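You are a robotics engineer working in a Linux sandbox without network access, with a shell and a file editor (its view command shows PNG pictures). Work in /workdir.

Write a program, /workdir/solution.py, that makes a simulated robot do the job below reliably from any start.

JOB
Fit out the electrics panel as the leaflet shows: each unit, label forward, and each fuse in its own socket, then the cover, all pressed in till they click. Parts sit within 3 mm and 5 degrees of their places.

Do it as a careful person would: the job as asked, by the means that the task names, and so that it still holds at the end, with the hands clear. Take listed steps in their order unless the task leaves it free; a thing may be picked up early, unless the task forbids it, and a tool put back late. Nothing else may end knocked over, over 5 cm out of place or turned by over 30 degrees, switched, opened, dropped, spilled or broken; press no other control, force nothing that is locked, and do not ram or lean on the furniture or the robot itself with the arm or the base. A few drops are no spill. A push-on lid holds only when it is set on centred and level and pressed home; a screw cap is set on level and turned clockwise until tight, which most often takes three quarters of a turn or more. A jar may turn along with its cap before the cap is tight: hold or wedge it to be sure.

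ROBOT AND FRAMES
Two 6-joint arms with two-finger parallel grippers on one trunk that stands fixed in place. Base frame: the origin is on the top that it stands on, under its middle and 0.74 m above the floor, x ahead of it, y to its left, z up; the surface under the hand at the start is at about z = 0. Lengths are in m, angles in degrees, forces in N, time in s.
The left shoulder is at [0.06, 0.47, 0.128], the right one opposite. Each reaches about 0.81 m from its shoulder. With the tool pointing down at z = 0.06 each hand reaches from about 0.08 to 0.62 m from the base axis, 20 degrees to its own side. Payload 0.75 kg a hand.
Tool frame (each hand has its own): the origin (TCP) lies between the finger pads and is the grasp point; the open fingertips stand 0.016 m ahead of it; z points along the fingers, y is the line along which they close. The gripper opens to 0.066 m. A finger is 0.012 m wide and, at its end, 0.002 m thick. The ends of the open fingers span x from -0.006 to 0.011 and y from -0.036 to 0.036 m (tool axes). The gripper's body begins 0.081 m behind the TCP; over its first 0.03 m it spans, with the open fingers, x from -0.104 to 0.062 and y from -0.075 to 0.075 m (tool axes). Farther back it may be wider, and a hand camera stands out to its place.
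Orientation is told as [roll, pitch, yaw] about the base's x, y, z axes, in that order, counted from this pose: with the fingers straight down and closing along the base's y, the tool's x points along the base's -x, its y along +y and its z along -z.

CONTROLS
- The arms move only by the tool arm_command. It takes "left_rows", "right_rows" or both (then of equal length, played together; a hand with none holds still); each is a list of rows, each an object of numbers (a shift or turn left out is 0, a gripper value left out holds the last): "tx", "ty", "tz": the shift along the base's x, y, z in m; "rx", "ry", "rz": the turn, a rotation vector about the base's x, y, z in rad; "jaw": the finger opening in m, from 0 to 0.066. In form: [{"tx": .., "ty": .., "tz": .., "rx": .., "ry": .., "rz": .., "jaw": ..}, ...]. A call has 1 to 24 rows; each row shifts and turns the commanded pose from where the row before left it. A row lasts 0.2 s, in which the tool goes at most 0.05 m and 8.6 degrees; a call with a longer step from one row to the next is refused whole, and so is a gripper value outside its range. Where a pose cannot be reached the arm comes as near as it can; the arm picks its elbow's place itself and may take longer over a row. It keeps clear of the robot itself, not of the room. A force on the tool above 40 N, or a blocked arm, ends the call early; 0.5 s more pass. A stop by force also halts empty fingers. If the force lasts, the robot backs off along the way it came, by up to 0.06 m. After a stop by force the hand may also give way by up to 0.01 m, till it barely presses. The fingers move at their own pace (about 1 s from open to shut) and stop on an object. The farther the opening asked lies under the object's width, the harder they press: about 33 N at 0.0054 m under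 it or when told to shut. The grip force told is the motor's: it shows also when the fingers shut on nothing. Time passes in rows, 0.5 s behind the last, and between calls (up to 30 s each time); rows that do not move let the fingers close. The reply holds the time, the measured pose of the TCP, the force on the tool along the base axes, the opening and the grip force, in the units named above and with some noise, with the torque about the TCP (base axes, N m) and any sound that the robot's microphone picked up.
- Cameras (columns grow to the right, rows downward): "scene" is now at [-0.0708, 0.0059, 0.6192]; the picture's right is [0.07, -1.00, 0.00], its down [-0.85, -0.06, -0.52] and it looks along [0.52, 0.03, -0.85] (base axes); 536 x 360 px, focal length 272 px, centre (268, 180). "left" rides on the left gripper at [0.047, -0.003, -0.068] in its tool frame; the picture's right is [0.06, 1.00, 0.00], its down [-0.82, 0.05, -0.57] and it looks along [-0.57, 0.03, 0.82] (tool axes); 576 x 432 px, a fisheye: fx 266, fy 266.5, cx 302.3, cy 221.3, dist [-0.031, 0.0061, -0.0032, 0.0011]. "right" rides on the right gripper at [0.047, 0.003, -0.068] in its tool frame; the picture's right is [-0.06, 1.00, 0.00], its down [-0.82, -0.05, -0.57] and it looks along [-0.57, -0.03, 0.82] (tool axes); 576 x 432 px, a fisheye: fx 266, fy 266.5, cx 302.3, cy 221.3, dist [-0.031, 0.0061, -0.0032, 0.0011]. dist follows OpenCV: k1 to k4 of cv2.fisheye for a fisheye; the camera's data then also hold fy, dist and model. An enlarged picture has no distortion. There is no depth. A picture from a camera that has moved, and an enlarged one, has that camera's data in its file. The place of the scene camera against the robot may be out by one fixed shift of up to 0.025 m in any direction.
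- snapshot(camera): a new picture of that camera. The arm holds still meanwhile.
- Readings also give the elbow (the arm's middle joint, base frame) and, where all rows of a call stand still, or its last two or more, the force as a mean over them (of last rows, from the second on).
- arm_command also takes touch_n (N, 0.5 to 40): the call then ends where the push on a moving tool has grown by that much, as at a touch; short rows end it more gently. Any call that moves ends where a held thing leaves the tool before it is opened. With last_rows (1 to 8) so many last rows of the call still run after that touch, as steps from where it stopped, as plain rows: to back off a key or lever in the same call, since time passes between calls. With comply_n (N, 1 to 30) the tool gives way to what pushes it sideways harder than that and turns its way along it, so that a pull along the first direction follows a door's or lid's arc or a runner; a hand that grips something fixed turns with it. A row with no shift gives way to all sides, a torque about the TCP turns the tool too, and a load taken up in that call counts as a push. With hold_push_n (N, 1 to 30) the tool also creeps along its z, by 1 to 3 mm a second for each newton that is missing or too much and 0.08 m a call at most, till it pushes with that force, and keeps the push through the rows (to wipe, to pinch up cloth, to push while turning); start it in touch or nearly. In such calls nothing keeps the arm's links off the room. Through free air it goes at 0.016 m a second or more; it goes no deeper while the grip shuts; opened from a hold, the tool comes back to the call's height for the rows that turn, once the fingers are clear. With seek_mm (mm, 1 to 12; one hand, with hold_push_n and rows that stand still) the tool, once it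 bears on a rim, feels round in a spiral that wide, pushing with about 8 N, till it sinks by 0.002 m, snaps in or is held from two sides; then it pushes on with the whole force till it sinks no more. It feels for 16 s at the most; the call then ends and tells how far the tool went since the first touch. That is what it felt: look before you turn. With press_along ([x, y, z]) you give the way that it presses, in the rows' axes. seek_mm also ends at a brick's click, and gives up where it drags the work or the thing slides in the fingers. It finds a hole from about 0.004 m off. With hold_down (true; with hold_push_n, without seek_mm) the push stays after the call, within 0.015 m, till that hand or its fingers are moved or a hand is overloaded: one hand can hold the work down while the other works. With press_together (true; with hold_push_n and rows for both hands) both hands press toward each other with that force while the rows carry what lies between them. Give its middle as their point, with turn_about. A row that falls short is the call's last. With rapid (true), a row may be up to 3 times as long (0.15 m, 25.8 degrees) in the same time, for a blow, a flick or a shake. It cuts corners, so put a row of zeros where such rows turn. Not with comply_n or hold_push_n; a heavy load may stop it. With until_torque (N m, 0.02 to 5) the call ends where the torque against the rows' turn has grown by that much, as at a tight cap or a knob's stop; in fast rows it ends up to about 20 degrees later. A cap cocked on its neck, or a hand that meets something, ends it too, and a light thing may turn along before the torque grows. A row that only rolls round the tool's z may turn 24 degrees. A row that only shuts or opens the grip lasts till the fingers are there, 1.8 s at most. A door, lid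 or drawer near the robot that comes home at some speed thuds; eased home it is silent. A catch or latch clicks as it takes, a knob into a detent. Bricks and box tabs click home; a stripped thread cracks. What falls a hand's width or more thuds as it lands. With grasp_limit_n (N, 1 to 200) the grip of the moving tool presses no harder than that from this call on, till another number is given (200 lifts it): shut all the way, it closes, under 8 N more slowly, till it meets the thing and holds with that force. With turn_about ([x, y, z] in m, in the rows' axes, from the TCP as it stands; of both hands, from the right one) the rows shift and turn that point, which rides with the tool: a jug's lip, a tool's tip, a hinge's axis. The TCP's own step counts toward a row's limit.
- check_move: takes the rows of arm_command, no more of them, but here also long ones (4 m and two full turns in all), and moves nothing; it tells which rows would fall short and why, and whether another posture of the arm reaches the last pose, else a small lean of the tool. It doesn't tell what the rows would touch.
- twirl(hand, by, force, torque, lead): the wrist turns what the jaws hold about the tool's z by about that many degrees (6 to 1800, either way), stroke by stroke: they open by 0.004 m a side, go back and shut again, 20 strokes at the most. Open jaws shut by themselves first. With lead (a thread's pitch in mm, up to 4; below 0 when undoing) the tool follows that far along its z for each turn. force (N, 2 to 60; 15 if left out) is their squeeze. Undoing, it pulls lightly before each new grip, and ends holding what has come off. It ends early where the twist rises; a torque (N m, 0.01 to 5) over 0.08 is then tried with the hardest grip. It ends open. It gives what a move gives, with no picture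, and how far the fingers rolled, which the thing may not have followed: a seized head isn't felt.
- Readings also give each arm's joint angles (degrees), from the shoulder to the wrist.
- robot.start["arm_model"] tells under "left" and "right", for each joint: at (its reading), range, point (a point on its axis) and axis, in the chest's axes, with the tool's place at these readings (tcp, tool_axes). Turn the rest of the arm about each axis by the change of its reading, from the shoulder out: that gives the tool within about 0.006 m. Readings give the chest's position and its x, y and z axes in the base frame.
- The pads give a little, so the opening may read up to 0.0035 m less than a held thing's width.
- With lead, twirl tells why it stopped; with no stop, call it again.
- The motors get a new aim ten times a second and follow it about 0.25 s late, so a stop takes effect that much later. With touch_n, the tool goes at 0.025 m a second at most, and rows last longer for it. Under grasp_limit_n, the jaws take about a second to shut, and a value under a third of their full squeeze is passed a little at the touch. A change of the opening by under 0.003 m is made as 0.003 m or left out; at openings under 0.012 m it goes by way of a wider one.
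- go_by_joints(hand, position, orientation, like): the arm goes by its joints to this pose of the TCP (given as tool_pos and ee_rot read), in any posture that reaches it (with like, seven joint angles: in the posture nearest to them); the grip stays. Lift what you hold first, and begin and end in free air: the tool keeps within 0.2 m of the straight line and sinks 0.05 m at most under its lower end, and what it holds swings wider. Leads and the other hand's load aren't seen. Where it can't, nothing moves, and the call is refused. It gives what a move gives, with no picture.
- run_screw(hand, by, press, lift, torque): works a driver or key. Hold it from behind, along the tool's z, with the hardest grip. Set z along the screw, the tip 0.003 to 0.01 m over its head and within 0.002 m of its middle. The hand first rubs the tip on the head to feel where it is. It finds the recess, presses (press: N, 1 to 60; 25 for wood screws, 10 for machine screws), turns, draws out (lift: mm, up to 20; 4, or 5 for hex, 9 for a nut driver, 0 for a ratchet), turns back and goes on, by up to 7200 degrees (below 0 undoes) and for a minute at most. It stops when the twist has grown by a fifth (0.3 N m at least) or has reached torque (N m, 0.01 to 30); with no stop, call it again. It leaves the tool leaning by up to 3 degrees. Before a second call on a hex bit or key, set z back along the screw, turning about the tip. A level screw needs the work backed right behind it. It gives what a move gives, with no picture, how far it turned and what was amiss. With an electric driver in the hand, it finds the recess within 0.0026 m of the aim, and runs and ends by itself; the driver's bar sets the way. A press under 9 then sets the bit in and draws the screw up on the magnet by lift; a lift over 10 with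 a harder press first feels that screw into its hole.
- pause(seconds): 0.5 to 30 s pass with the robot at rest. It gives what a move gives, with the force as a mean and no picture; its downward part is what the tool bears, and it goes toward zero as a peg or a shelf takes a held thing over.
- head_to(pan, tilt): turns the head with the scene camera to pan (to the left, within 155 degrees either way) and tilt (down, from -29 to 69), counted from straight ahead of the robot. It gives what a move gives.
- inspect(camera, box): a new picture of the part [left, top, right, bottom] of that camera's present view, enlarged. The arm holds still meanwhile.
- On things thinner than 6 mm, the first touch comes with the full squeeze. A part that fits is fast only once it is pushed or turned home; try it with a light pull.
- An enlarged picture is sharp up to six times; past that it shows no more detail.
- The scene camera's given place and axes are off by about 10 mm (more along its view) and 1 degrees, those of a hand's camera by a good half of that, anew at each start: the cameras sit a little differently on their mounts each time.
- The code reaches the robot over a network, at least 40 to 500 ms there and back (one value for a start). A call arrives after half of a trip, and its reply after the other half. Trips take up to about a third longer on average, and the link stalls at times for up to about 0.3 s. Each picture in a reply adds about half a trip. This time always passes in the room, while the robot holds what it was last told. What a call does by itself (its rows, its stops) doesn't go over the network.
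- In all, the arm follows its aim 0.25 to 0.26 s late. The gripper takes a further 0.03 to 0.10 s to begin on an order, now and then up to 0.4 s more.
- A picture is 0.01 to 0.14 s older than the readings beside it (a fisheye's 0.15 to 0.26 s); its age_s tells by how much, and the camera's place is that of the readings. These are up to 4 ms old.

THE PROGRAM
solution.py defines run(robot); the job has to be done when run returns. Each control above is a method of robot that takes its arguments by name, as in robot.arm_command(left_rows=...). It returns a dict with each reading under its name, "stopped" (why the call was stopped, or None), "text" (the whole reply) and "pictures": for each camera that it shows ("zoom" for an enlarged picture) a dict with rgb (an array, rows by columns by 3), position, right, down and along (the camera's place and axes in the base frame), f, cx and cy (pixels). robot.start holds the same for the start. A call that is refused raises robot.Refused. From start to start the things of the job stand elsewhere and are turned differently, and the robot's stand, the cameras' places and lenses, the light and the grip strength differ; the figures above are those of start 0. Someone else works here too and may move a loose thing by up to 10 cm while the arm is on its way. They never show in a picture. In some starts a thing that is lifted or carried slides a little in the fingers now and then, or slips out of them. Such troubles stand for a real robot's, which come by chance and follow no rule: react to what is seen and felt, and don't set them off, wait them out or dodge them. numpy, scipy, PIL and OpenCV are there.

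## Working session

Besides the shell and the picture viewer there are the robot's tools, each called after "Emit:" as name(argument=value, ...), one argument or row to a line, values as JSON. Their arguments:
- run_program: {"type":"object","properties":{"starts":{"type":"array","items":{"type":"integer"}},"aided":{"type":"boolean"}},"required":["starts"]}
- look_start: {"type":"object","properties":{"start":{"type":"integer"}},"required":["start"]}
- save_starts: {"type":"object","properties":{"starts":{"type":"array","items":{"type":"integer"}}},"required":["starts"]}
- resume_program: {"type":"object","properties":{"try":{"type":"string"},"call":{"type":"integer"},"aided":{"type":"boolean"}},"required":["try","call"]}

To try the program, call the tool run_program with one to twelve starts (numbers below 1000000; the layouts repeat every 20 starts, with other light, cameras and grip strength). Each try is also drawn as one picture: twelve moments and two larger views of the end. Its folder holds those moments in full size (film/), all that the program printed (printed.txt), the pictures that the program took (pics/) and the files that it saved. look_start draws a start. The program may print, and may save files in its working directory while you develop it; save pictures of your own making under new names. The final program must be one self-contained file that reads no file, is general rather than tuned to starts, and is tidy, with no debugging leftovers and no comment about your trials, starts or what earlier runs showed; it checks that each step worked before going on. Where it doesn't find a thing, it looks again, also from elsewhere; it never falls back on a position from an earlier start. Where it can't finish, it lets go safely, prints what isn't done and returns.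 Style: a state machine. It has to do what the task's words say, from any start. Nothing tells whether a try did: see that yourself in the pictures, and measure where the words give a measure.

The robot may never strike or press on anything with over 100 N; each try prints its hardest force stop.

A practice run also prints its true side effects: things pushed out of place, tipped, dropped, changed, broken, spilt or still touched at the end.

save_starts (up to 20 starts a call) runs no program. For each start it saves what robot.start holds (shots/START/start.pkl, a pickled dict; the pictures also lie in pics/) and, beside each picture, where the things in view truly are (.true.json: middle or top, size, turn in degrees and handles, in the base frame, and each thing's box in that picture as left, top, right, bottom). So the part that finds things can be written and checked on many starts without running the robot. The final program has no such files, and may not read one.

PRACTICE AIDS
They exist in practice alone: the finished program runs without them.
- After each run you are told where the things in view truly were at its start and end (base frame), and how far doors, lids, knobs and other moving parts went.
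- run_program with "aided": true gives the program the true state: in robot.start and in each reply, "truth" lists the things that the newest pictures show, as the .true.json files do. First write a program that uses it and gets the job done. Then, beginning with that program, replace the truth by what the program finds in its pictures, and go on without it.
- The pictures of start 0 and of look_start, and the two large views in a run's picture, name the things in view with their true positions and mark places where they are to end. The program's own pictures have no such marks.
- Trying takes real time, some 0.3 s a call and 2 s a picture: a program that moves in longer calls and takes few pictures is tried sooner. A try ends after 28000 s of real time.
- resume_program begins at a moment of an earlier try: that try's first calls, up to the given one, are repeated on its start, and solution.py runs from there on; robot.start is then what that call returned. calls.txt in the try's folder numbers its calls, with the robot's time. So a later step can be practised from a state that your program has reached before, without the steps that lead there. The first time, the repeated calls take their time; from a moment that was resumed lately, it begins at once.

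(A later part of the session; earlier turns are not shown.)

```bash
cd /workdir; cat src/a_head.py src/b_shape.py src/c_models.py src/c_parts.py
```

```text
"""Fits out the electrics panel: four units, three fuses and the fuse cover.

Cameras and parts are located by fitting solid models to the edges in enlarged pictures. The world
frame is that of the panel: origin on the table under its middle, x away from its labelled front.
"""
import collections
import enum
import functools
import itertools

import cv2
import numpy as np
from scipy.optimize import least_squares
from scipy.sparse import csr_matrix
from scipy.spatial import ConvexHull
from scipy.spatial.distance import cdist
from scipy.spatial.transform import Rotation

MM = 0.001
DEG = np.pi / 180
EX, EY, EZ = np.eye(3)


# ---------------------------------------------------------------- rigid motions

def unit(v):
    v = np.asarray(v, float)
    return v / np.maximum(np.linalg.norm(v, axis=-1, keepdims=True), 1e-12)


def rot(vector):
    return cv2.Rodrigues(np.asarray(vector, float).reshape(3, 1))[0]


def rotvec(matrix):
    return Rotation.from_matrix(matrix[:3, :3]).as_rotvec()


def pose(rotation=None, place=(0, 0, 0)):
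    T = np.eye(4)
    if rotation is not None:
        T[:3, :3] = rotation
    T[:3, 3] = place
    return T


def shift(x=0.0, y=0.0, z=0.0):
    return pose(None, (x, y, z))


def turn(axis, degrees):
    return pose(rot(np.asarray(axis) * degrees * DEG))


def inv(T):
    return pose(T[:3, :3].T, -T[:3, :3].T @ T[:3, 3])


def apply(T, points):
    return np.asarray(points) @ T[:3, :3].T + T[:3, 3]


def twist(x):
    """The motion of a shift x[:3] and a turn x[3:]."""
    return pose(rot(x[3:]), x[:3])


def untwist(T):
    return np.r_[T[:3, 3], rotvec(T)]


def gap(A, B):
    """Distance (m) and angle (degrees) between two poses."""
    return np.linalg.norm(A[:3, 3] - B[:3, 3]), np.linalg.norm(rotvec(inv(A) @ B)) / DEG


def angle(a, b):
    return np.arccos(np.clip(unit(a) @ unit(b), -1, 1)) / DEG


def area(x0, x1, y0, y1):
    return [(x, y, z) for x in (x0, x1) for y in (y0, y1) for z in (0, 0.03)]


def on_table(eye, point):
    """Where the line of sight through a point meets the table."""
    return eye + (point - eye) * eye[2] / (eye[2] - point[2])


def weights(shift_mm, turn_deg):
    """Information matrix of a pose known to these tolerances (one number or one for each axis)."""
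    sigma = np.r_[np.broadcast_to(shift_mm, 3) * MM, np.broadcast_to(turn_deg, 3) * DEG]
    return np.diag(sigma ** -2.0)


def adjoint(T):
    """Takes a small motion told in frame T to the same motion told in T's parent frame."""
    R, p = T[:3, :3], T[:3, 3]
    A = np.zeros((6, 6))
    A[:3, :3] = A[3:, 3:] = R
    A[:3, 3:] = np.cross(p, R.T).T
    return A


# ---------------------------------------------------------------- solid models

class Solid:
    """A convex piece of a model: the hull of its corners (mm), in one colour."""

    def __init__(self, corners, colour, trust=1.0):
        self.corners = np.asarray(corners, float) * MM
        self.colour, self.trust = np.asarray(colour, float), trust
        hull = ConvexHull(self.corners)
        _, first, face = np.unique(np.round(hull.equations, 6) + 0.0, axis=0, return_index=True, return_inverse=True)
        self.planes = hull.equations[first]
        face = face.ravel()
        self.edges = []
        for i, around in enumerate(hull.neighbors):
            for k, j in enumerate(around):
                if i < j and face[i] != face[j]:
                    a, b = self.corners[np.delete(hull.simplices[i], k)]
                    self.edges.append(np.r_[a, b, self.planes[face[i], :3], self.planes[face[j], :3], trust])


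def prism(outline, z0, z1, colour, trust=1.0):
    return Solid([(x, y, z) for x, y in outline for z in (z0, z1)], colour, trust)


def box(x0, x1, y0, y1, z0, z1, colour, trust=1.0):
    return prism(itertools.product((x0, x1), (y0, y1)), z0, z1, colour, trust)


def rounded(x, y, half_x, half_y, radius, steps=4):
    """Outline of a rectangle with round corners, or of a circle."""
    points = []
    for quarter, (sx, sy) in enumerate(((1, 1), (-1, 1), (-1, -1), (1, -1))):
        for a in (quarter + np.linspace(0, 1, steps + 1)) * np.pi / 2:
            points.append((x + sx * (half_x - radius) + radius * np.cos(a),
                           y + sy * (half_y - radius) + radius * np.sin(a)))
    return np.unique(np.round(points, 9), axis=0)


class Shape:
    """A rigid body made of solids. Edges of solids with no trust only hide others."""

    def __init__(self, solids):
        self.solids = solids
        self.planes = np.vstack([s.planes for s in solids]).astype(np.float32)
        counts = [len(s.planes) for s in solids]
        self.first = np.cumsum([0] + counts[:-1])
        self.owner = np.repeat(np.arange(len(solids)), counts)
        self.colours = np.array([s.colour for s in solids])
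        self.corners = np.vstack([s.corners for s in solids])
        self.low, self.high = self.corners.min(0), self.corners.max(0)
        self.edges = np.array([e for s in solids for e in s.edges if s.trust > 0]).reshape(-1, 13)

    def dots(self):
        """Points along all edges, for telling how near another body is."""
        edges = np.array([e for s in self.solids for e in s.edges])
        dots = [np.linspace(e[:3], e[3:6], int(min(np.linalg.norm(e[3:6] - e[:3]) / 0.004, 30)) + 2) for e in edges]
        dots = np.vstack(dots)
        return dots[np.unique(np.round(dots / 0.001), axis=0, return_index=True)[1]]

    def cast(self, origin, rays):
        """For rays from one origin: the distance to the first hit (inf if none) and the plane hit."""
        depth, plane = np.full(len(rays), np.inf), np.zeros(len(rays), int)
        with np.errstate(divide="ignore", invalid="ignore"):
            a, b = (self.low - 1e-5 - origin) / rays, (self.high + 1e-5 - origin) / rays
            near = np.flatnonzero(np.minimum(a, b).max(1) <= np.maximum(a, b).min(1))
            if len(near) == 0:
                return depth, plane
            height = self.planes[:, :3] @ origin.astype(np.float32) + self.planes[:, 3]
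            slope = self.planes[:, :3] @ rays[near].T.astype(np.float32)
            t = -height[:, None] / slope
        entering = np.where(slope < 0, t, -np.inf)
        enter = np.maximum.reduceat(entering, self.first)
        leave = np.minimum.reduceat(np.where(slope > 0, t, np.inf), self.first)
        enter = np.where((enter <= leave) & (enter > 0), enter, np.inf)
        solid, column = enter.argmin(0), np.arange(len(near))
        depth[near] = enter[solid, column]
        plane[near] = np.where(self.owner[:, None] == solid, entering, -np.inf).argmax(0)
        return depth, plane

    def distance(self, points):
        """About how far each point lies outside the body; negative inside."""
        return np.maximum.reduceat(self.planes[:, :3] @ points.T.astype(np.float32) + self.planes[:, 3:], self.first).min(0)


def clearance(body, others, enough):
    """The gap between a (shape, pose) pair and the nearest of the others, but no more than enough."""
    gap_left = enough
    for other in others:
        M = inv(other[1]) @ body[1]
        a, b = body[0], other[0]
        centre, half = apply(M, (a.low + a.high) / 2), np.abs(M[:3, :3]) @ (a.high - a.low) / 2
        if (np.abs(centre - (b.low + b.high) / 2) > half + (b.high - b.low) / 2 + gap_left).any():
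            continue
        for dots, shape in ((apply(M, a.dots), b), (apply(inv(M), b.dots), a)):
            reach = max(gap_left, 0)
            dots = dots[((dots > shape.low - reach) & (dots < shape.high + reach)).all(1)]
            if len(dots):
                gap_left = min(gap_left, float(shape.distance(dots).min()))
    return gap_left


def trace(bodies, origin, rays):
    """Casts rays at (shape, pose) pairs. Gives the distance, body, colour and normal of each first hit."""
    depth, which = np.full(len(rays), np.inf), np.full(len(rays), -1)
    colour, normal = np.zeros((len(rays), 3)), np.zeros((len(rays), 3))
    for k, (shape, T) in enumerate(bodies):
        R = T[:3, :3]
        d, plane = shape.cast((origin - T[:3, 3]) @ R, rays @ R)
        hit = d < depth
        plane = plane[hit]
        depth[hit], which[hit] = d[hit], k
        colour[hit] = shape.colours[shape.owner[plane]]
        normal[hit] = shape.planes[plane, :3] @ R.T
    return depth, which, colour, normal



# ---------------------------------------------------------------- the things in the room (mm)

WOOD, BROWN, GREY, SLATE, NAVY = (185, 150, 105), (115, 75, 45), (130, 130, 132), (85, 85, 90), (65, 88, 120)
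IVORY, BLACK, RUBBER, PAPER = (225, 220, 208), (45, 45, 47), (38, 38, 40), (215, 210, 205)
RED, BLUE, YELLOW, ORANGE = (210, 60, 55), (60, 110, 210), (230, 200, 50), (225, 120, 50)
BOARD_TOP, DECK_TOP, SOCKET_TOP = 14, 40, 53
HERE = np.eye(4)


def collar(x, y, half_x, half_y, wall, z0, z1, colour, chamfer=0.0, slot=0.0):
    """Four walls round a hole, the front one with a slot for a key."""
    profile = [(0, z0), (0, z1), (wall, z0), (wall - chamfer, z1), (wall, z1 - chamfer)]
    sides = [((1, 1), (1, -1)), ((1, 1), (-1, 1)), ((1, -1), (-1, -1))] + ([] if slot else [((-1, 1), (-1, -1))])
    walls = [[(x + i * (half_x - d), y + j * (half_y - d), z) for d, z in profile for i, j in side] for side in sides]
    if slot:
        walls += [[(x - half_x + d, y + j * v, z) for d, z in profile for v in (slot, half_y - d)] for j in (1, -1)]
    return [Solid(corners, colour) for corners in walls]


def slab(x, y, half_x, half_y, z0, z1, colour, trust=1.0):
    return box(x - half_x, x + half_x, y - half_y, y + half_y, z0, z1, colour, trust)


def make_panel():
    solids = [prism(rounded(0, 0, 70, 112, 8), BOARD_TOP, 23.8, NAVY), prism(rounded(0, 0, 61, 104, 5), 23, DECK_TOP, SLATE, 0),
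              box(60, 71, -35, 98, 22, 38, BLACK, 0), slab(-22, -36, 16.5, 42.5, DECK_TOP, 44.7, BLACK, 0.5),
              prism(rounded(-22, -36, 14, 40, 2, 2), DECK_TOP, 51.9, BLACK, 0.5)]
    for x, y, half_x, half_y in ((30, 62, 10.5, 18.5), (30, -14, 11.5, 14.5), (30, -74, 12.5, 12.5), (-26, 68, 9, 11.5)):
        solids += collar(x, y, half_x, half_y, 3.2, DECK_TOP, SOCKET_TOP, IVORY, 1.2, 2.4)
    for y, colour in ((-10, RED), (-36, BLUE), (-62, YELLOW)):
        solids += [slab(-22, y, 10.4, 3.7, 51, 51.95, IVORY), slab(-48, y, 5.5, 9, DECK_TOP - 1, DECK_TOP + 0.1, colour)]
    return Shape(solids)


TABLE = (Shape([box(-600, 500, -750, 750, -40, 0, GREY, 0)]), HERE)
BOARD = (Shape([slab(0, 0, 139.6, 299.7, 0, BOARD_TOP - 0.4, WOOD)]), HERE)
PANEL = (make_panel(), HERE)
NESTS = [(Shape(collar(*nest, 5.2, BOARD_TOP - 0.4, 26.7, BROWN)), HERE)
         for nest in ((60, 180, 16.1, 16.8), (-15, 245, 15.1, 17.1), (60, -205, 20.8, 15.1), (-25, -255, 13.8, 13.6))]
HOLDERS = [(Shape([slab(x, y, 12.8, 6.1, BOARD_TOP - 0.4, 25.9, BROWN)]), HERE) for x, y in ((-80, -160), (-15, 165), (-80, -205))]
FIXTURES = [TABLE, BOARD, PANEL] + NESTS + HOLDERS
STATION = Shape([solid for shape, _ in FIXTURES for solid in shape.solids])
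LEAFLET = Shape([Solid([(x + d, y, z) for x, z in ((0, 0), (135, 265)) for y in (-210, 210) for d in (0, 3)], PAPER)])
MAST = Solid([(x, y, z) for x, z in ((-100, 0), (22, 0), (22, 130), (-10, 340), (-100, 340)) for y in (-22, 22)], BLACK, 0)
TRUNK = [Shape([MAST, prism(rounded(0, 0, 50, 50, 50, 3), 0, 20, BLACK, 0)])] + [
    Shape([prism(rounded(60, y, 112, 112, 66, 1), 0, 20, BLACK, 0), prism(rounded(60, y, 72, 72, 72, 3), 0, 110, BLACK, 0)])
    for y in (-470, 470)]


def finger_solids(opening):
    solids = []
    for side in (1, -1):
        tip = [(x, y, 16) for x in (-1.5, 8.5) for y in (-0.1, 1.5)] + [(x, y, -35) for x in (-20.6, 18.2) for y in (5.1, 24.6)]
        root = [(x, y, z) for x0, x1, z in ((-22, 19, -32), (-29, 31, -48), (-26, 28, -62), (-25, 20, -81))
                for x in (x0, x1) for y in (4.6 if z > -40 else 1.5, 25)]
        for corners, trust in ((tip, 1), (root, 0)):
            solids.append(Solid([(x, side * (y + opening / 2), z) for x, y, z in corners], RUBBER, trust))
    return solids


@functools.lru_cache(maxsize=None)
def fingers_at(tenths):
    return Shape(finger_solids(tenths / 10))


def fingers(opening):
    """The two fingers in the tool frame at an opening in m."""
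    return fingers_at(int(round(opening / MM * 10)))


PALM = Shape([box(-26, 26, -75, 75, -112, -81, RUBBER, 0), box(-35, 30, -38, 38, -150, -100, RUBBER, 0),
              box(20, 66, -16, 16, -95, -58, RUBBER, 0), box(-114, -58, -27, 27, -142, -92, RUBBER, 0),
              box(-75, -20, -18, 18, -148, -112, RUBBER, 0)])
# The upper arm, the two halves of the forearm and the wrist, each in the frame of the joint that it follows.
LINKS = {1: Shape([box(-25, 25, -32, 32, 130, 320, RUBBER, 0)]), 2: Shape([box(-25, 25, -32, 32, -25, 200, RUBBER, 0)]),
         3: Shape([box(-24, 24, -42, 42, 0, 118, RUBBER, 0)]), 4: Shape([box(-35, 35, -32, 32, -18, 65, RUBBER, 0)])}


ALLOY, CLEAR, STEEL, COBALT = (140, 140, 145), (140, 142, 144), (170, 170, 170), (65, 105, 190)


def bevelled(half_x, half_y, z0, z1, bevel, colour):
    return Solid([(i * (half_x - a), j * (half_y - b), z) for i in (1, -1) for j in (1, -1)
                  for a, b, c in bevel * (1 - np.eye(3)) for z in (z0 + c, z1 - c)], colour)


def plug(half_x, half_y):
    """A plug with its key rib in front."""
    corners = [(i * (half_x - d), j * (half_y - d), z) for i in (1, -1) for j in (1, -1) for d, z in ((1, -0.2), (0, 0.8), (0, 12.5))]
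    return [Solid(corners, IVORY), box(-half_x - 2.3, -half_x + 1, -1.5, 1.5, 1, 12.5, IVORY)]


def label(depth, half_y, z0, z1):
    return box(-depth - 0.15, -depth + 0.5, -half_y, half_y, z0, z1, PAPER)


class Part:
    """A thing to be fitted. Its frame lies in the middle of its underside, with z up and the label toward -x.

    half_size and heights give the body that the fingers may take (mm); folds is the number of turns about z
    in which that body looks the same.
    """

    def __init__(self, name, colour, solids, seat, half_size, heights, folds=2, keyed=False, travel=12):
        self.name, self.colour, self.shape, self.keyed = name, colour, Shape(solids), keyed
        self.seat, self.travel = shift(*np.array(seat) * MM), travel * MM
        self.half_size, self.heights = np.array(half_size) * MM, np.array(heights) * MM
        self.twins = [turn(EZ, 360 * k / folds) for k in range(folds)]
        self.middle = (self.shape.low + self.shape.high) / 2
        self.radius = np.linalg.norm(self.shape.corners - self.middle, axis=1).max()
        self.clear, self.round = colour == CLEAR, folds > 4
        self.flip = shift(*self.middle) @ turn(EY, 180) @ shift(*-self.middle)


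def make_parts():
    fins = [slab(0, y, 12, 1.08, 12, 52, ALLOY, 1 if abs(y) > 20 else 0.4) for y in range(-21, 22, 6)]
    can = Solid([(x, y, z) for r, z in ((15, 12), (15, 42), (13, 44)) for x, y in rounded(0, 0, r, r, r, 7)], ORANGE)
    parts = [
        Part("ignition unit", COBALT, [bevelled(12, 28, 12, 56, 1.0, COBALT), label(12, 22, 28, 44)] + plug(7.1, 15.1),
             (30, 62, 41), (12, 28), (12, 56), keyed=True),
        Part("voltage regulator", ALLOY, fins + [slab(0, 0, 8, 21, 12, 52, ALLOY), label(12, 10, 30, 40)] + plug(8.1, 11.1),
             (30, -14, 41), (12, 22), (12, 52), keyed=True),
        Part("starter relay", BLACK, [bevelled(14, 14, 12, 40, 1.0, BLACK), label(14, 11.1, 22, 34.2)] + plug(9.1, 9.1),
             (30, -74, 41), (14, 14), (12, 40), 4, keyed=True),
        Part("flasher relay", ORANGE, [can] + plug(5.6, 8.1), (-26, 68, 41), (15, 15), (12, 44), 12, keyed=True)]
    for name, colour, y in (("red", RED, -10), ("blue", BLUE, -36), ("yellow", YELLOW, -62)):
        solids = [bevelled(9.5, 2.5, 6.5, 19.5, 0.4, colour), slab(0, 0, 7, 0.4, 0, 7, STEEL, 0.5)]
        parts.append(Part(name + " fuse", colour, solids, (-22, y, 45.5), (9.5, 2.5), (6.5, 19.5), travel=6.5))
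    cover = Part("fuse cover", CLEAR, [slab(0, 0, 16.5, 42.5, 0, 24, CLEAR)], (-22, -36, 45), (16.5, 42.5), (0, 24), travel=7)
    return parts + [cover]


PARTS = make_parts()
```

```bash
cd /workdir; cat src/d_vision.py src/d_vision2.py
```

```text
# ---------------------------------------------------------------- fitting models to pictures

class View:
    """An enlarged picture. T is the camera's pose in the world, told is what the robot read for it."""

    def __init__(self, picture):
        self.rgb = picture["rgb"].astype(np.float32)
        self.f, self.centre = float(picture["f"]), np.array([picture["cx"], picture["cy"]]) - 0.5
        self.size = np.array(self.rgb.shape[1::-1])
        u, _, vt = np.linalg.svd(np.array([picture["right"], picture["down"], picture["along"]]).T)
        self.told = pose(u @ vt, picture["position"])
        self.T = self.told.copy()
        self.smooth = cv2.GaussianBlur(self.rgb, (0, 0), 0.7)
        self.maps, self.cast, self.arm = {}, np.zeros(3), None

    def project(self, points):
        c = apply(inv(self.T), points)
        return self.centre + self.f * c[..., :2] / np.maximum(c[..., 2:], 1e-4)

    def rays(self, pixels):
        flat = (np.asarray(pixels, float) - self.centre) / self.f
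        return unit(np.concatenate([flat, np.ones(flat.shape[:-1] + (1,))], -1)) @ self.T[:3, :3].T

    def holds(self, pixels, margin=0):
        return ((pixels >= margin) & (pixels <= self.size - 1 - margin)).all(-1)

    def sample(self, pixels):
        pixels = pixels.astype(np.float32)
        return cv2.remap(self.smooth, pixels[..., 0], pixels[..., 1], cv2.INTER_LINEAR, borderMode=cv2.BORDER_REPLICATE)

    def direction_maps(self, step):
        """For eight directions, how well an edge of that normal shows near each pixel of the picture shrunk by step."""
        if step not in self.maps:
            gx, gy = (cv2.Sobel(self.smooth, cv2.CV_32F, *d) / 8 for d in ((1, 0), (0, 1)))
            xx, yy, xy = (gx * gx).mean(2), (gy * gy).mean(2), (gx * gy).mean(2)
            size = np.hypot(xx - yy, 2 * xy) + 1e-6
            strength = size / (size + 9.0)
            maps = []
            for a in np.arange(8) * np.pi / 4:
                m = strength * np.maximum((np.cos(a) * (xx - yy) + np.sin(a) * 2 * xy) / size, 0) ** 2
                m = cv2.dilate(m.astype(np.float32), np.ones((step + 1, step + 1), np.uint8), anchor=(step // 2, step // 2))
                m = cv2.GaussianBlur(m[::step, ::step], (0, 0), 0.6)
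                maps.append(m - 0.7 * cv2.GaussianBlur(m, (0, 0), 4))
            self.maps[step] = np.array(maps)
        return self.maps[step]


def lit(colour, normal):
    """The look of a face under light from above."""
    return colour * (0.62 + 0.38 * normal[:, 2:])


class Outline:
    """Points on those edges of a body that a view should show, with the colours expected on both sides."""

    def __init__(self, view, shape, T, others, spacing, see_through=False):
        eye = view.T[:3, 3]
        e = shape.edges
        towards = apply(inv(T), eye) - (e[:, :3] + e[:, 3:6]) / 2
        front_a, front_b = (towards * e[:, 6:9]).sum(1) > 0, (towards * e[:, 9:12]).sum(1) > 0
        bend = (e[:, 6:9] * e[:, 9:12]).sum(1)
        crease = bend < 0.85
        chosen = np.flatnonzero((front_a != front_b) | (front_a & crease) | (see_through & crease))
        a, b = e[chosen, :3], e[chosen, 3:6]
        length = np.linalg.norm(view.project(apply(T, a)) - view.project(apply(T, b)), axis=1)
        dither = (np.arange(len(a)) * 0.618) % 1
        count = np.minimum(length / spacing + dither, 1500 / spacing).astype(int)
        row = np.repeat(np.arange(len(a)), count)
        part = (np.arange(len(row)) - np.repeat(np.cumsum(count) - count, count) + 0.5) / count[row]
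        local = a[row] + part[:, None] * (b - a)[row]
        points = apply(T, local)
        pixels = view.project(points)
        keep = view.holds(pixels, 3) & ((points - eye) @ view.T[:3, 2] > 0.02)
        row, local, points, pixels = row[keep], local[keep], points[keep], pixels[keep]
        tangent = unit(view.project(apply(T, local + 1e-4 * unit(b - a)[row])) - pixels)
        normal = tangent[:, ::-1] * (1, -1)
        n = len(row)
        rays = view.rays(np.vstack([pixels - 0.25 * normal, pixels + 0.25 * normal]))
        depth, which, colour, facing = trace(([] if see_through else [(shape, T)]) + list(others), eye, rays)
        distance = np.linalg.norm(points - eye, axis=1)
        depth += 0.0004 + np.minimum(0.6 * np.tile(distance, 2) / view.f / (np.abs((facing * rays).sum(1)) + 1e-6), 0.004)
        keep = np.minimum(depth[:n], depth[n:]) > distance
        look = lit(colour, facing)
        self.unobstructed = keep.mean() if n else 0.0
        if see_through:
            look[:] = 0
        else:
            keep &= (np.abs(colour[:n] - colour[n:]).max(1) > 1) | ((facing[:n] * facing[n:]).sum(1) < 0.85)
        self.local, self.pixels, self.normal = local[keep], pixels[keep], normal[keep]
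        self.edge = chosen[row[keep]]
        self.trust = (e[:, 12] * np.where(front_a & front_b & (bend > 0.6), 0.3, 1))[self.edge]
        self.sides = np.stack([look[:n], look[n:]], 1)[keep]
        self.known = ((which[:n] >= 0) & (which[n:] >= 0))[keep]
        self.view = view

    def measure(self, reach, width=1.5):
        """Looks along each normal for the four likeliest edges: their offsets (px) and how well they fit."""
        steps = np.arange(-reach - 2, reach + 3)
        line = self.pixels[:, None] + steps[:, None] * self.normal[:, None]
        tangent = self.normal[:, None, ::-1] * (1, -1)
        profile = sum(self.view.sample(line + k * tangent) for k in (-width, 0, width)) / 3
        slope = profile[:, 2:] - profile[:, :-2]
        expected = self.sides[:, 1] - self.sides[:, 0]
        contrast = np.linalg.norm(expected, axis=1)
        size = np.linalg.norm(slope, axis=2) + 1e-6
        agree = (slope * unit(expected)[:, None]).sum(2) / size
        sure = (np.clip((contrast - 25) / 50, 0, 1) * self.known)[:, None]
        level = (4.0 + 0.09 * contrast * self.known)[:, None]
        left, mid, right = size[:, :-2], size[:, 1:-1], size[:, 2:]
        fits = mid ** 2 / (mid ** 2 + level ** 2) * (1 - sure + sure * np.clip(0.3 + agree[:, 1:-1], 0, 1))
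        fits *= (mid >= left) & (mid > right)
        offset = steps[2:-2] + 0.5 * (left - right) / np.minimum(left - 2 * mid + right, -1e-6)
        best = np.argsort(-fits * np.exp(-0.5 * (steps[2:-2] / reach) ** 2), axis=1)[:, :4]
        self.fits = np.take_along_axis(fits, best, 1)
        self.offsets = np.where(self.fits > 0, np.take_along_axis(offset, best, 1), 0)

    def residuals(self, T, blur):
        """Distance to the edge that each point most likely belongs to, and the weight of that match."""
        moved = ((self.view.project(apply(T, self.local)) - self.pixels) * self.normal).sum(1)
        error = self.offsets - moved[:, None]
        likely = self.fits * np.exp(-0.5 * (error / blur) ** 2)
        total = likely.sum(1)
        return (likely * error).sum(1) / (total + 1e-9), self.trust * total / (total + 0.2), likely.max(1)

    def jacobian(self, T):
        """Motion (px) of each point along its normal for small motions of the body in its own frame."""
        M = inv(self.view.T) @ T
        c = apply(M, self.local)
        g = np.c_[self.normal, -(self.normal * c[:, :2]).sum(1) / c[:, 2]] * (self.view.f / c[:, 2:]) @ M[:3, :3]
        return np.c_[g, np.cross(self.local, g)]


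class Fit:
    """A fitted pose, the share of its edges that were found and the information that they gave."""

    def __init__(self, T, score=0.0, count=0, info=None):
        self.T, self.score, self.count = T, score, count
        self.info = np.zeros((6, 6)) if info is None else info


def fit_pose(views, shape, T, others=(), prior=None, reaches=(8, 3), spacing=4.0, see_through=False):
    """Moves a body till its edges lie on those in the views. prior is (pose, information in the body's frame)."""
    centre, stiffness = prior or (T, weights(20, 20))
    result = Fit(T)
    for reach in reaches:
        outlines = [Outline(v, shape, T, others, spacing, see_through) for v in views]
        outlines = [o for o in outlines if len(o.pixels) >= 6]
        if not outlines:
            return Fit(T)
        for o in outlines:
            o.measure(reach, 4.0 if see_through else 1.5)
        for blur in np.geomspace(max(reach / 2, 1.0), max(reach / 6, 0.9), 6):
            info, pull, found = np.zeros((6, 6)), np.zeros(6), []
            for o in outlines:
                error, weight, match = o.residuals(T, blur)
                weight = weight / (blur ** 2 * max(1.0, weight.sum() / 60))
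                J = o.jacobian(T)
                info += J.T @ (J * weight[:, None])
                pull += J.T @ (error * weight)
                found.append((match @ o.trust, o.trust.sum()))
            T = T @ twist(np.linalg.solve(info + stiffness, pull + stiffness @ untwist(inv(T) @ centre)))
        matched, count = np.sum(found, 0)
        result = Fit(T, matched / count, count, info)
    return result


def slide(view, outline, reach, step):
    """Slides an outline over the picture. Gives the map of how well it matches, with no shift at its middle."""
    maps = view.direction_maps(step)
    r = int(np.ceil(reach / step))
    maps = np.pad(maps, ((0, 0), (r + 1, r + 1), (r + 1, r + 1)))
    windows = np.lib.stride_tricks.sliding_window_view(maps, (2 * r + 1, 2 * r + 1), (1, 2))
    direction = np.round(np.arctan2(outline.normal[:, 1], outline.normal[:, 0]) / (np.pi / 8)).astype(int) % 8
    u, v = (np.round(outline.pixels / step).astype(int) + 1).T
    return np.tensordot(outline.trust / outline.trust.sum(), windows[direction, v, u], 1)


def best_shifts(scores, step, count):
    """The highest peaks of a map made by slide, as (score, shift in px)."""
    scores = scores.astype(np.float32)
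    v, u = np.nonzero(scores >= cv2.dilate(scores, np.ones((5, 5), np.uint8)))
    order = np.argsort(-scores[v, u])[:count]
    return [(scores[v[k], u[k]], (np.array([u[k], v[k]]) - len(scores) // 2) * step) for k in order]


def swing(view, pixel, offset):
    """The turn of the world about the camera that takes what shows at a pixel to pixel + offset."""
    a, b = view.rays([pixel, pixel + offset])
    R, eye = rot(np.cross(a, b)), view.T[:3, 3]
    return pose(R, eye - R @ eye)



def place_camera(views, others, known, reaches):
    """Fits the pose that these views share to the station. known is the information on it, in the camera's frame."""
    T = views[0].T
    A = adjoint(inv(T))
    fit = fit_pose(views, STATION, HERE, others, (HERE, A.T @ known @ A), reaches, 5.0)
    A = adjoint(T)
    return Fit(inv(fit.T) @ T, fit.score, fit.count, A.T @ fit.info @ A)


def locate(view, others, reach=66):
    """Like place_camera, for a view whose pose may be out by centimetres and several degrees."""
    guess, candidates, fits = view.T, [], []
    for roll in (-7.5, -4.5, -1.5, 1.5, 4.5, 7.5):
        view.T = guess @ turn(EZ, roll)
        outline = Outline(view, STATION, HERE, others, 5)
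        if len(outline.pixels) > 20:
            candidates += [(score, inv(swing(view, outline.pixels.mean(0), offset)) @ view.T)
                           for score, offset in best_shifts(slide(view, outline, reach, 3), 3, 2)]
    for _, view.T in sorted(candidates, key=lambda c: -c[0])[:3]:
        fits.append(place_camera([view], others, weights(20, 8), (16, 10, 5, 3)))
    view.T = guess
    return max(fits, key=lambda fit: fit.score, default=Fit(guess))


# ---------------------------------------------------------------- finding loose parts

PATCH, CELL, SPAN, SLACK, NORMALS = 250, 5, 16, 8, 12


def tones(rgb):
    """Colours as two logarithmic ratios and a logarithmic brightness."""
    r, g, b = np.moveaxis(np.log(np.asarray(rgb, np.float32) + 6), -1, 0)
    return np.stack([r - g, b - g, (r + g + b) / 3], -1)


def balance(view, others):
    """Sets how a view's tones differ from the models', judged by the board and the table that it shows."""
    pixels = np.mgrid[0.03:1:0.047, 0.03:1:0.047].reshape(2, -1).T * view.size
    _, which, colour, normal = trace([TABLE, BOARD] + list(others), view.T[:3, 3], view.rays(pixels))
    ground = ((which == 0) | (which == 1)) & (normal[:, 2] > 0.9)
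    if ground.sum() > 30:
        view.cast = np.median(tones(view.sample(pixels[None, ground])[0]) - tones(colour[ground]), 0)


def likeness(seen, colour):
    """How likely these tones are on a surface of that colour."""
    want = tones(colour)
    error = (seen - want).astype(np.float32)
    spread = 0.09 + 0.13 * np.hypot(*want[:2])
    along = error[..., :2] @ unit(want[:2]).astype(np.float32)
    hue = (error[..., :2] ** 2).sum(-1) - 0.6 * along ** 2 * (spread > 0.12)
    shade = (error[..., 2] + 0.15) / np.where(error[..., 2] > -0.15, 0.35, 0.45)
    return np.exp(-0.5 * (hue / spread ** 2 + shade ** 2))


def pixel_grid(view, step=1):
    return np.mgrid[:view.size[1]:step, :view.size[0]:step][::-1].transpose(1, 2, 0)


def body_map(view, bodies):
    """Which of the bodies each pixel should show (-1 for none), and in what colour."""
    rays = view.rays(pixel_grid(view, 3) + 1)
    maps = trace(bodies, view.T[:3, 3], rays.reshape(-1, 3))[1:3]
    return [m.reshape(rays.shape[:2] + m.shape[1:]).repeat(3, 0).repeat(3, 1)[:view.size[1], :view.size[0]] for m in maps]


def colour_maps(part, view, known):
    """The chances that each pixel shows the part's body, and its plug or label. known starts with the fixtures."""
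    which, colour = body_map(view, known)
    if part.clear:
        # Seen through the clear cover, wood and table are a little less red.
        red = tones(cv2.GaussianBlur(view.rgb, (0, 0), 2))[..., 0]
        tint = np.full(red.shape, 0.2, np.float32)
        for ground, drop in ((0, 0.022), (1, 0.07)):
            where = cv2.erode((which == ground).astype(np.uint8), np.ones((9, 9), np.uint8)) > 0
            if where.any():
                tint[where] = np.clip((np.percentile(red[where], 60) - red[where]) / drop - 0.2, 0, 1)
        return tint, tint * 0
    seen = tones(view.smooth) - view.cast
    body, ivory = likeness(seen, part.colour), likeness(seen, IVORY)
    total = body + ivory + likeness(seen, WOOD) + likeness(seen, GREY) + 0.3 * likeness(seen, BROWN) + 0.03
    body *= 1 - cv2.dilate((np.abs(colour - part.colour).max(2) < 25).astype(np.uint8) * (which > 1), np.ones((5, 5), np.uint8))
    return (body / total).astype(np.float32), (ivory / total).astype(np.float32)


def facing(view, point, scale):
    """A square part of a view, redrawn as by a camera that looks straight at a point, at a scale in m a pixel."""
    eye = view.T[:3, 3]
    along = unit(point - eye)
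    right = unit(np.cross(view.T[:3, 1], along))
    f, middle = np.linalg.norm(point - eye) / scale, PATCH / 2
    patch = View(dict(rgb=np.zeros((PATCH, PATCH, 3)), f=f, cx=middle, cy=middle, position=eye, right=right,
                      down=np.cross(along, right), along=along))
    pixels = view.project(eye + patch.rays(pixel_grid(patch))).astype(np.float32)
    blurred = cv2.GaussianBlur(view.rgb, (0, 0), max(0.45 * view.f / f, 0.3))
    patch.rgb = cv2.remap(blurred, pixels[..., 0], pixels[..., 1], cv2.INTER_LINEAR, borderMode=cv2.BORDER_REPLICATE)
    patch.smooth, patch.cast = cv2.GaussianBlur(patch.rgb, (0, 0), 0.6), view.cast
    return patch


def normal_bins(normals):
    return np.round(np.arctan2(normals[..., 1], normals[..., 0]) / np.pi * NORMALS).astype(int) % NORMALS


def edge_maps(view, level, length):
    """For each of a fan of normals, how surely a straight edge shows at each pixel."""
    v, u = np.mgrid[-2 * length:2 * length + 1, -2 * length:2 * length + 1]
    sizes = []
    for a in np.arange(NORMALS) * np.pi / NORMALS:
        across, along = u * np.cos(a) + v * np.sin(a), v * np.cos(a) - u * np.sin(a)
        sharp, soft = (across * np.exp(-0.5 * ((across / width) ** 2 + (along / length) ** 2)) for width in (0.9, 2.5))
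        kernel = sharp / (sharp * across).sum() - soft / (soft * across).sum()
        sizes.append((cv2.filter2D(view.rgb, -1, kernel) ** 2).mean(2))
    sizes = np.array(sizes)
    around = np.array([cv2.dilate(sizes.max(0), np.ones((5, 5), np.uint8))])
    return sizes / (sizes + level ** 2) * (sizes / (around + 1e-6)) ** 2


def blank_known(maps, view, bodies):
    """Wipes the edges of known bodies from edge maps."""
    known = np.zeros(maps.shape, np.uint8)
    for k, body in enumerate(bodies):
        outline = Outline(view, *body, bodies[:k] + bodies[k + 1:], 2)
        u, v = np.round(outline.pixels).astype(int).T
        for spread in (-1, 0, 1):
            known[(normal_bins(outline.normal) + spread) % NORMALS, v, u] = 1
    return maps * (1 - np.array([cv2.dilate(m, np.ones((7, 7), np.uint8)) for m in known]))


@functools.cache
def templates(part, distance):
    """A part as seen from all round: its poses in the camera's frame, and the weight that each gives to each clue."""
    scale, side = part.radius / (SPAN - 1) / CELL, 2 * SPAN + 1
    camera = View(dict(rgb=np.zeros((PATCH, PATCH, 3)), f=distance / scale, cx=PATCH / 2, cy=PATCH / 2,
                       position=np.zeros(3), right=EX, down=EY, along=EZ))
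    grid = np.mgrid[-SPAN:SPAN + 1, -SPAN:SPAN + 1][::-1].reshape(2, -1).T
    rolls = np.arange(36) * 10 * DEG
    poses, rows, columns, values = [], [], [], []
    for k in range(360):
        tilt, heading = np.arccos(1 - (2 * k + 1) / 360), k * 2.39996 % (2 * np.pi)
        if heading > np.pi and not part.keyed:
            continue
        T = shift(z=distance) @ spin(1, tilt) @ spin(2, heading) @ shift(*-part.middle)
        outline = Outline(camera, part.shape, T, (), 6, part.clear)
        _, hit, colour, _ = trace([(part.shape, T)], np.zeros(3), camera.rays(camera.centre + grid * CELL))
        inside = (hit == 0).reshape(side, side).astype(np.uint8)
        rim = (cv2.dilate(inside, np.ones((5, 5), np.uint8)) > cv2.dilate(inside, np.ones((3, 3), np.uint8))).ravel()
        body = (hit == 0) & (colour == part.colour).all(1)
        pale = (hit == 0) & ~body
        even = grid.sum(1) % 2 == 0
        areas = [(body & even, NORMALS, 0.5), (rim & even, NORMALS, -0.5), (pale, NORMALS + 1, 0.3 * min(pale.sum() / 25, 1)),
                 (rim & ~even, NORMALS + 1, -0.3)]
        spots = np.vstack([(outline.pixels - camera.centre) / CELL] + [grid[mask] for mask, _, _ in areas])
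        weight = np.concatenate([outline.trust / outline.trust.sum()] + [np.full(m.sum(), w / max(m.sum(), 1)) for m, _, w in areas])
        plain = np.concatenate([np.full(m.sum(), channel) for m, channel, _ in areas])
        for R in spin(2, rolls):
            u, v = np.clip(np.round(spots @ R[:2, :2].T).astype(int) + SPAN, 0, side - 1).T
            columns.append((np.r_[normal_bins(outline.normal @ R[:2, :2].T), plain] * side + v) * side + u)
            rows.append(np.full(len(u), len(poses)))
            values.append(weight)
            poses.append(R @ T)
    matrix = csr_matrix((np.concatenate(values).astype(np.float32), (np.concatenate(rows), np.concatenate(columns))),
                        (len(poses), (NORMALS + 2) * side * side))
    return np.array(poses), matrix


def alike(part, A, B, distance, degrees):
    """Whether two poses of a part differ by less than that, its look-alike turns apart."""
    return (np.linalg.norm(apply(A, part.middle) - apply(B, part.middle)) < distance
            and max(np.trace((A @ twin)[:3, :3].T @ B[:3, :3]) for twin in part.twins) > 1 + 2 * np.cos(degrees * DEG))


def patch_for(part, view, point, known):
    """The part of a view round a point at the scale of a part's templates, with its colour maps."""
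    patch = facing(view, point, part.radius / (SPAN - 1) / CELL)
    patch.colours = colour_maps(part, patch, known)
    return patch


def guess_poses(part, patch, point, known, count):
    """The poses of a part near a point that match a patch best."""
    maps = blank_known(edge_maps(patch, 0.7 if part.clear else 1.5, 4), patch, known)
    maps = [cv2.GaussianBlur(cv2.dilate(m, np.ones((CELL, CELL), np.uint8)), (0, 0), 1.5) for m in maps]
    maps = [m - cv2.blur(m, (41, 41)) for m in maps] + [cv2.blur(m, (CELL, CELL)) for m in patch.colours]
    cells = PATCH // 2 + CELL * np.arange(-SPAN - SLACK, SPAN + SLACK + 1)
    maps = np.array(maps, np.float32)[:, cells[:, None], cells]
    shifts = 2 * SLACK + 1
    clues = np.lib.stride_tricks.sliding_window_view(maps, (shifts, shifts), (1, 2)).reshape(-1, shifts * shifts)
    distance = np.linalg.norm(point - patch.T[:3, 3])
    near = 0.14 if distance < 0.28 else 0.6
    poses, matrix = templates(part, near)
    scores = matrix @ clues
    guesses = []
    for k in np.argsort(-scores.max(1))[:30 * count]:
        offset = (np.array(divmod(scores[k].argmax(), shifts))[::-1] - SLACK) * CELL
        T = swing(patch, patch.centre, offset) @ patch.T @ shift(z=distance - near) @ poses[k]
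        if not any(alike(part, T, other, 0.3 * part.radius, 17) for other in guesses):
            guesses.append(T)
            if len(guesses) == count:
                break
    return guesses


def set_down(part, T, eye):
    """Slides a part along the line of sight to the farthest place where it can lie."""
    ray = unit(apply(T, part.middle) - eye)
    T = shift(*ray * apply(T, part.shape.corners)[:, 2].min() / -ray[2]) @ T
    for _ in range(20):
        sunk = -clearance((part.shape, T), FIXTURES[1:], 0)
        if sunk < 0.0015:
            break
        T = shift(*-ray * sunk) @ T
    return T


def colour_match(part, T, patch, known):
    """How well the colours in and round a part's outline agree with it, from 0 to 1."""
    pixels = pixel_grid(patch, CELL)
    _, which, colour, _ = trace([(part.shape, T)] + known, patch.T[:3, 3], patch.rays(pixels).reshape(-1, 3))
    body, pale = (m[::CELL, ::CELL].ravel() for m in patch.colours)
    inside = which == 0
    rim = cv2.dilate(inside.reshape(pixels.shape[:2]).astype(np.uint8), np.ones((5, 5), np.uint8)).ravel() > inside
    own = inside & (colour == part.colour).all(1)

    def contrast(values, where):
        return values[where].sum() / (where.sum() + 5) - values[rim].sum() / (rim.sum() + 5)

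    return 0.6 * contrast(body, own) + 0.4 * contrast(pale, inside & ~own) if part.keyed else contrast(body, own)


def about_middle(part, info):
    """Tells information on the middle of a part in the part's own frame."""
    A = adjoint(shift(*-part.middle))
    return A.T @ info @ A


def refine(part, T, patch, known, resting=True):
    """Fits a part to a patch from a rough pose. The merit of the fit counts both edges and colours."""
    eye = patch.T[:3, 3]
    for reaches, depth in (((8, 5), 0.01), ((4, 2), 0.003)):
        T = set_down(part, T, eye) if resting and depth < 0.01 else T
        along = unit(apply(inv(T), eye) - part.middle)
        info = weights(20, 12)
        info[:3, :3] += np.outer(along, along) / depth ** 2 * resting
        fit = fit_pose([patch], part.shape, T, known, (T, about_middle(part, info)), reaches, 4.0, part.clear)
        T = fit.T
    fit.merit = fit.score + colour_match(part, T, patch, known)
    return fit


def search_part(part, view, point, known, guesses=(), resting=True):
    """Fits of a part near a point in a view, the best first."""
    patch = patch_for(part, view, point, known)
    fits = [refine(part, T, patch, known, resting) for T in list(guesses) + guess_poses(part, patch, point, known, 12)]
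    return sorted(fits, key=lambda fit: -fit.merit)


def hints(part, views, known):
    """Places where a part may lie, the likeliest first. known starts with the fixtures."""
    found = []
    for view in views:
        which = body_map(view, known)[0]
        body, pale = colour_maps(part, view, known)
        free = np.select([which == 2, (which >= 0) & (which < len(FIXTURES))], [0.15, 1.0])
        if part.keyed:
            edges = cv2.blur(blank_known(edge_maps(view, 2.0, 3), view, known).max(0), (5, 5))
            table = cv2.dilate((which == 0).astype(np.uint8), np.ones((7, 7), np.uint8)) * likeness(tones(GREY), part.colour)
            body = body * (1 - table + 4 * np.maximum(edges - 0.1, 0)) + pale * edges
        rays = view.rays(pixel_grid(view, 3))
        places = view.T[:3, 3] + rays * (0.02 - view.T[2, 3]) / rays[..., 2:]
        size = 0.4 * part.radius * view.f / np.linalg.norm(places[len(places) // 2].mean(0) - view.T[:3, 3])
        cue = cv2.GaussianBlur((free * body).astype(np.float32), (0, 0), size)[::3, ::3]
        peaks = (cue >= cv2.dilate(cue, np.ones((5, 5), np.uint8))) & (cue > 0.01)
        found += zip(cue[peaks], places[peaks])
    chosen = []
    for _, place in sorted(found, key=lambda f: -f[0])[:80]:
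        if all(np.linalg.norm(place - other) > 0.5 * part.radius for other in chosen):
            chosen.append(place)
    return chosen
```

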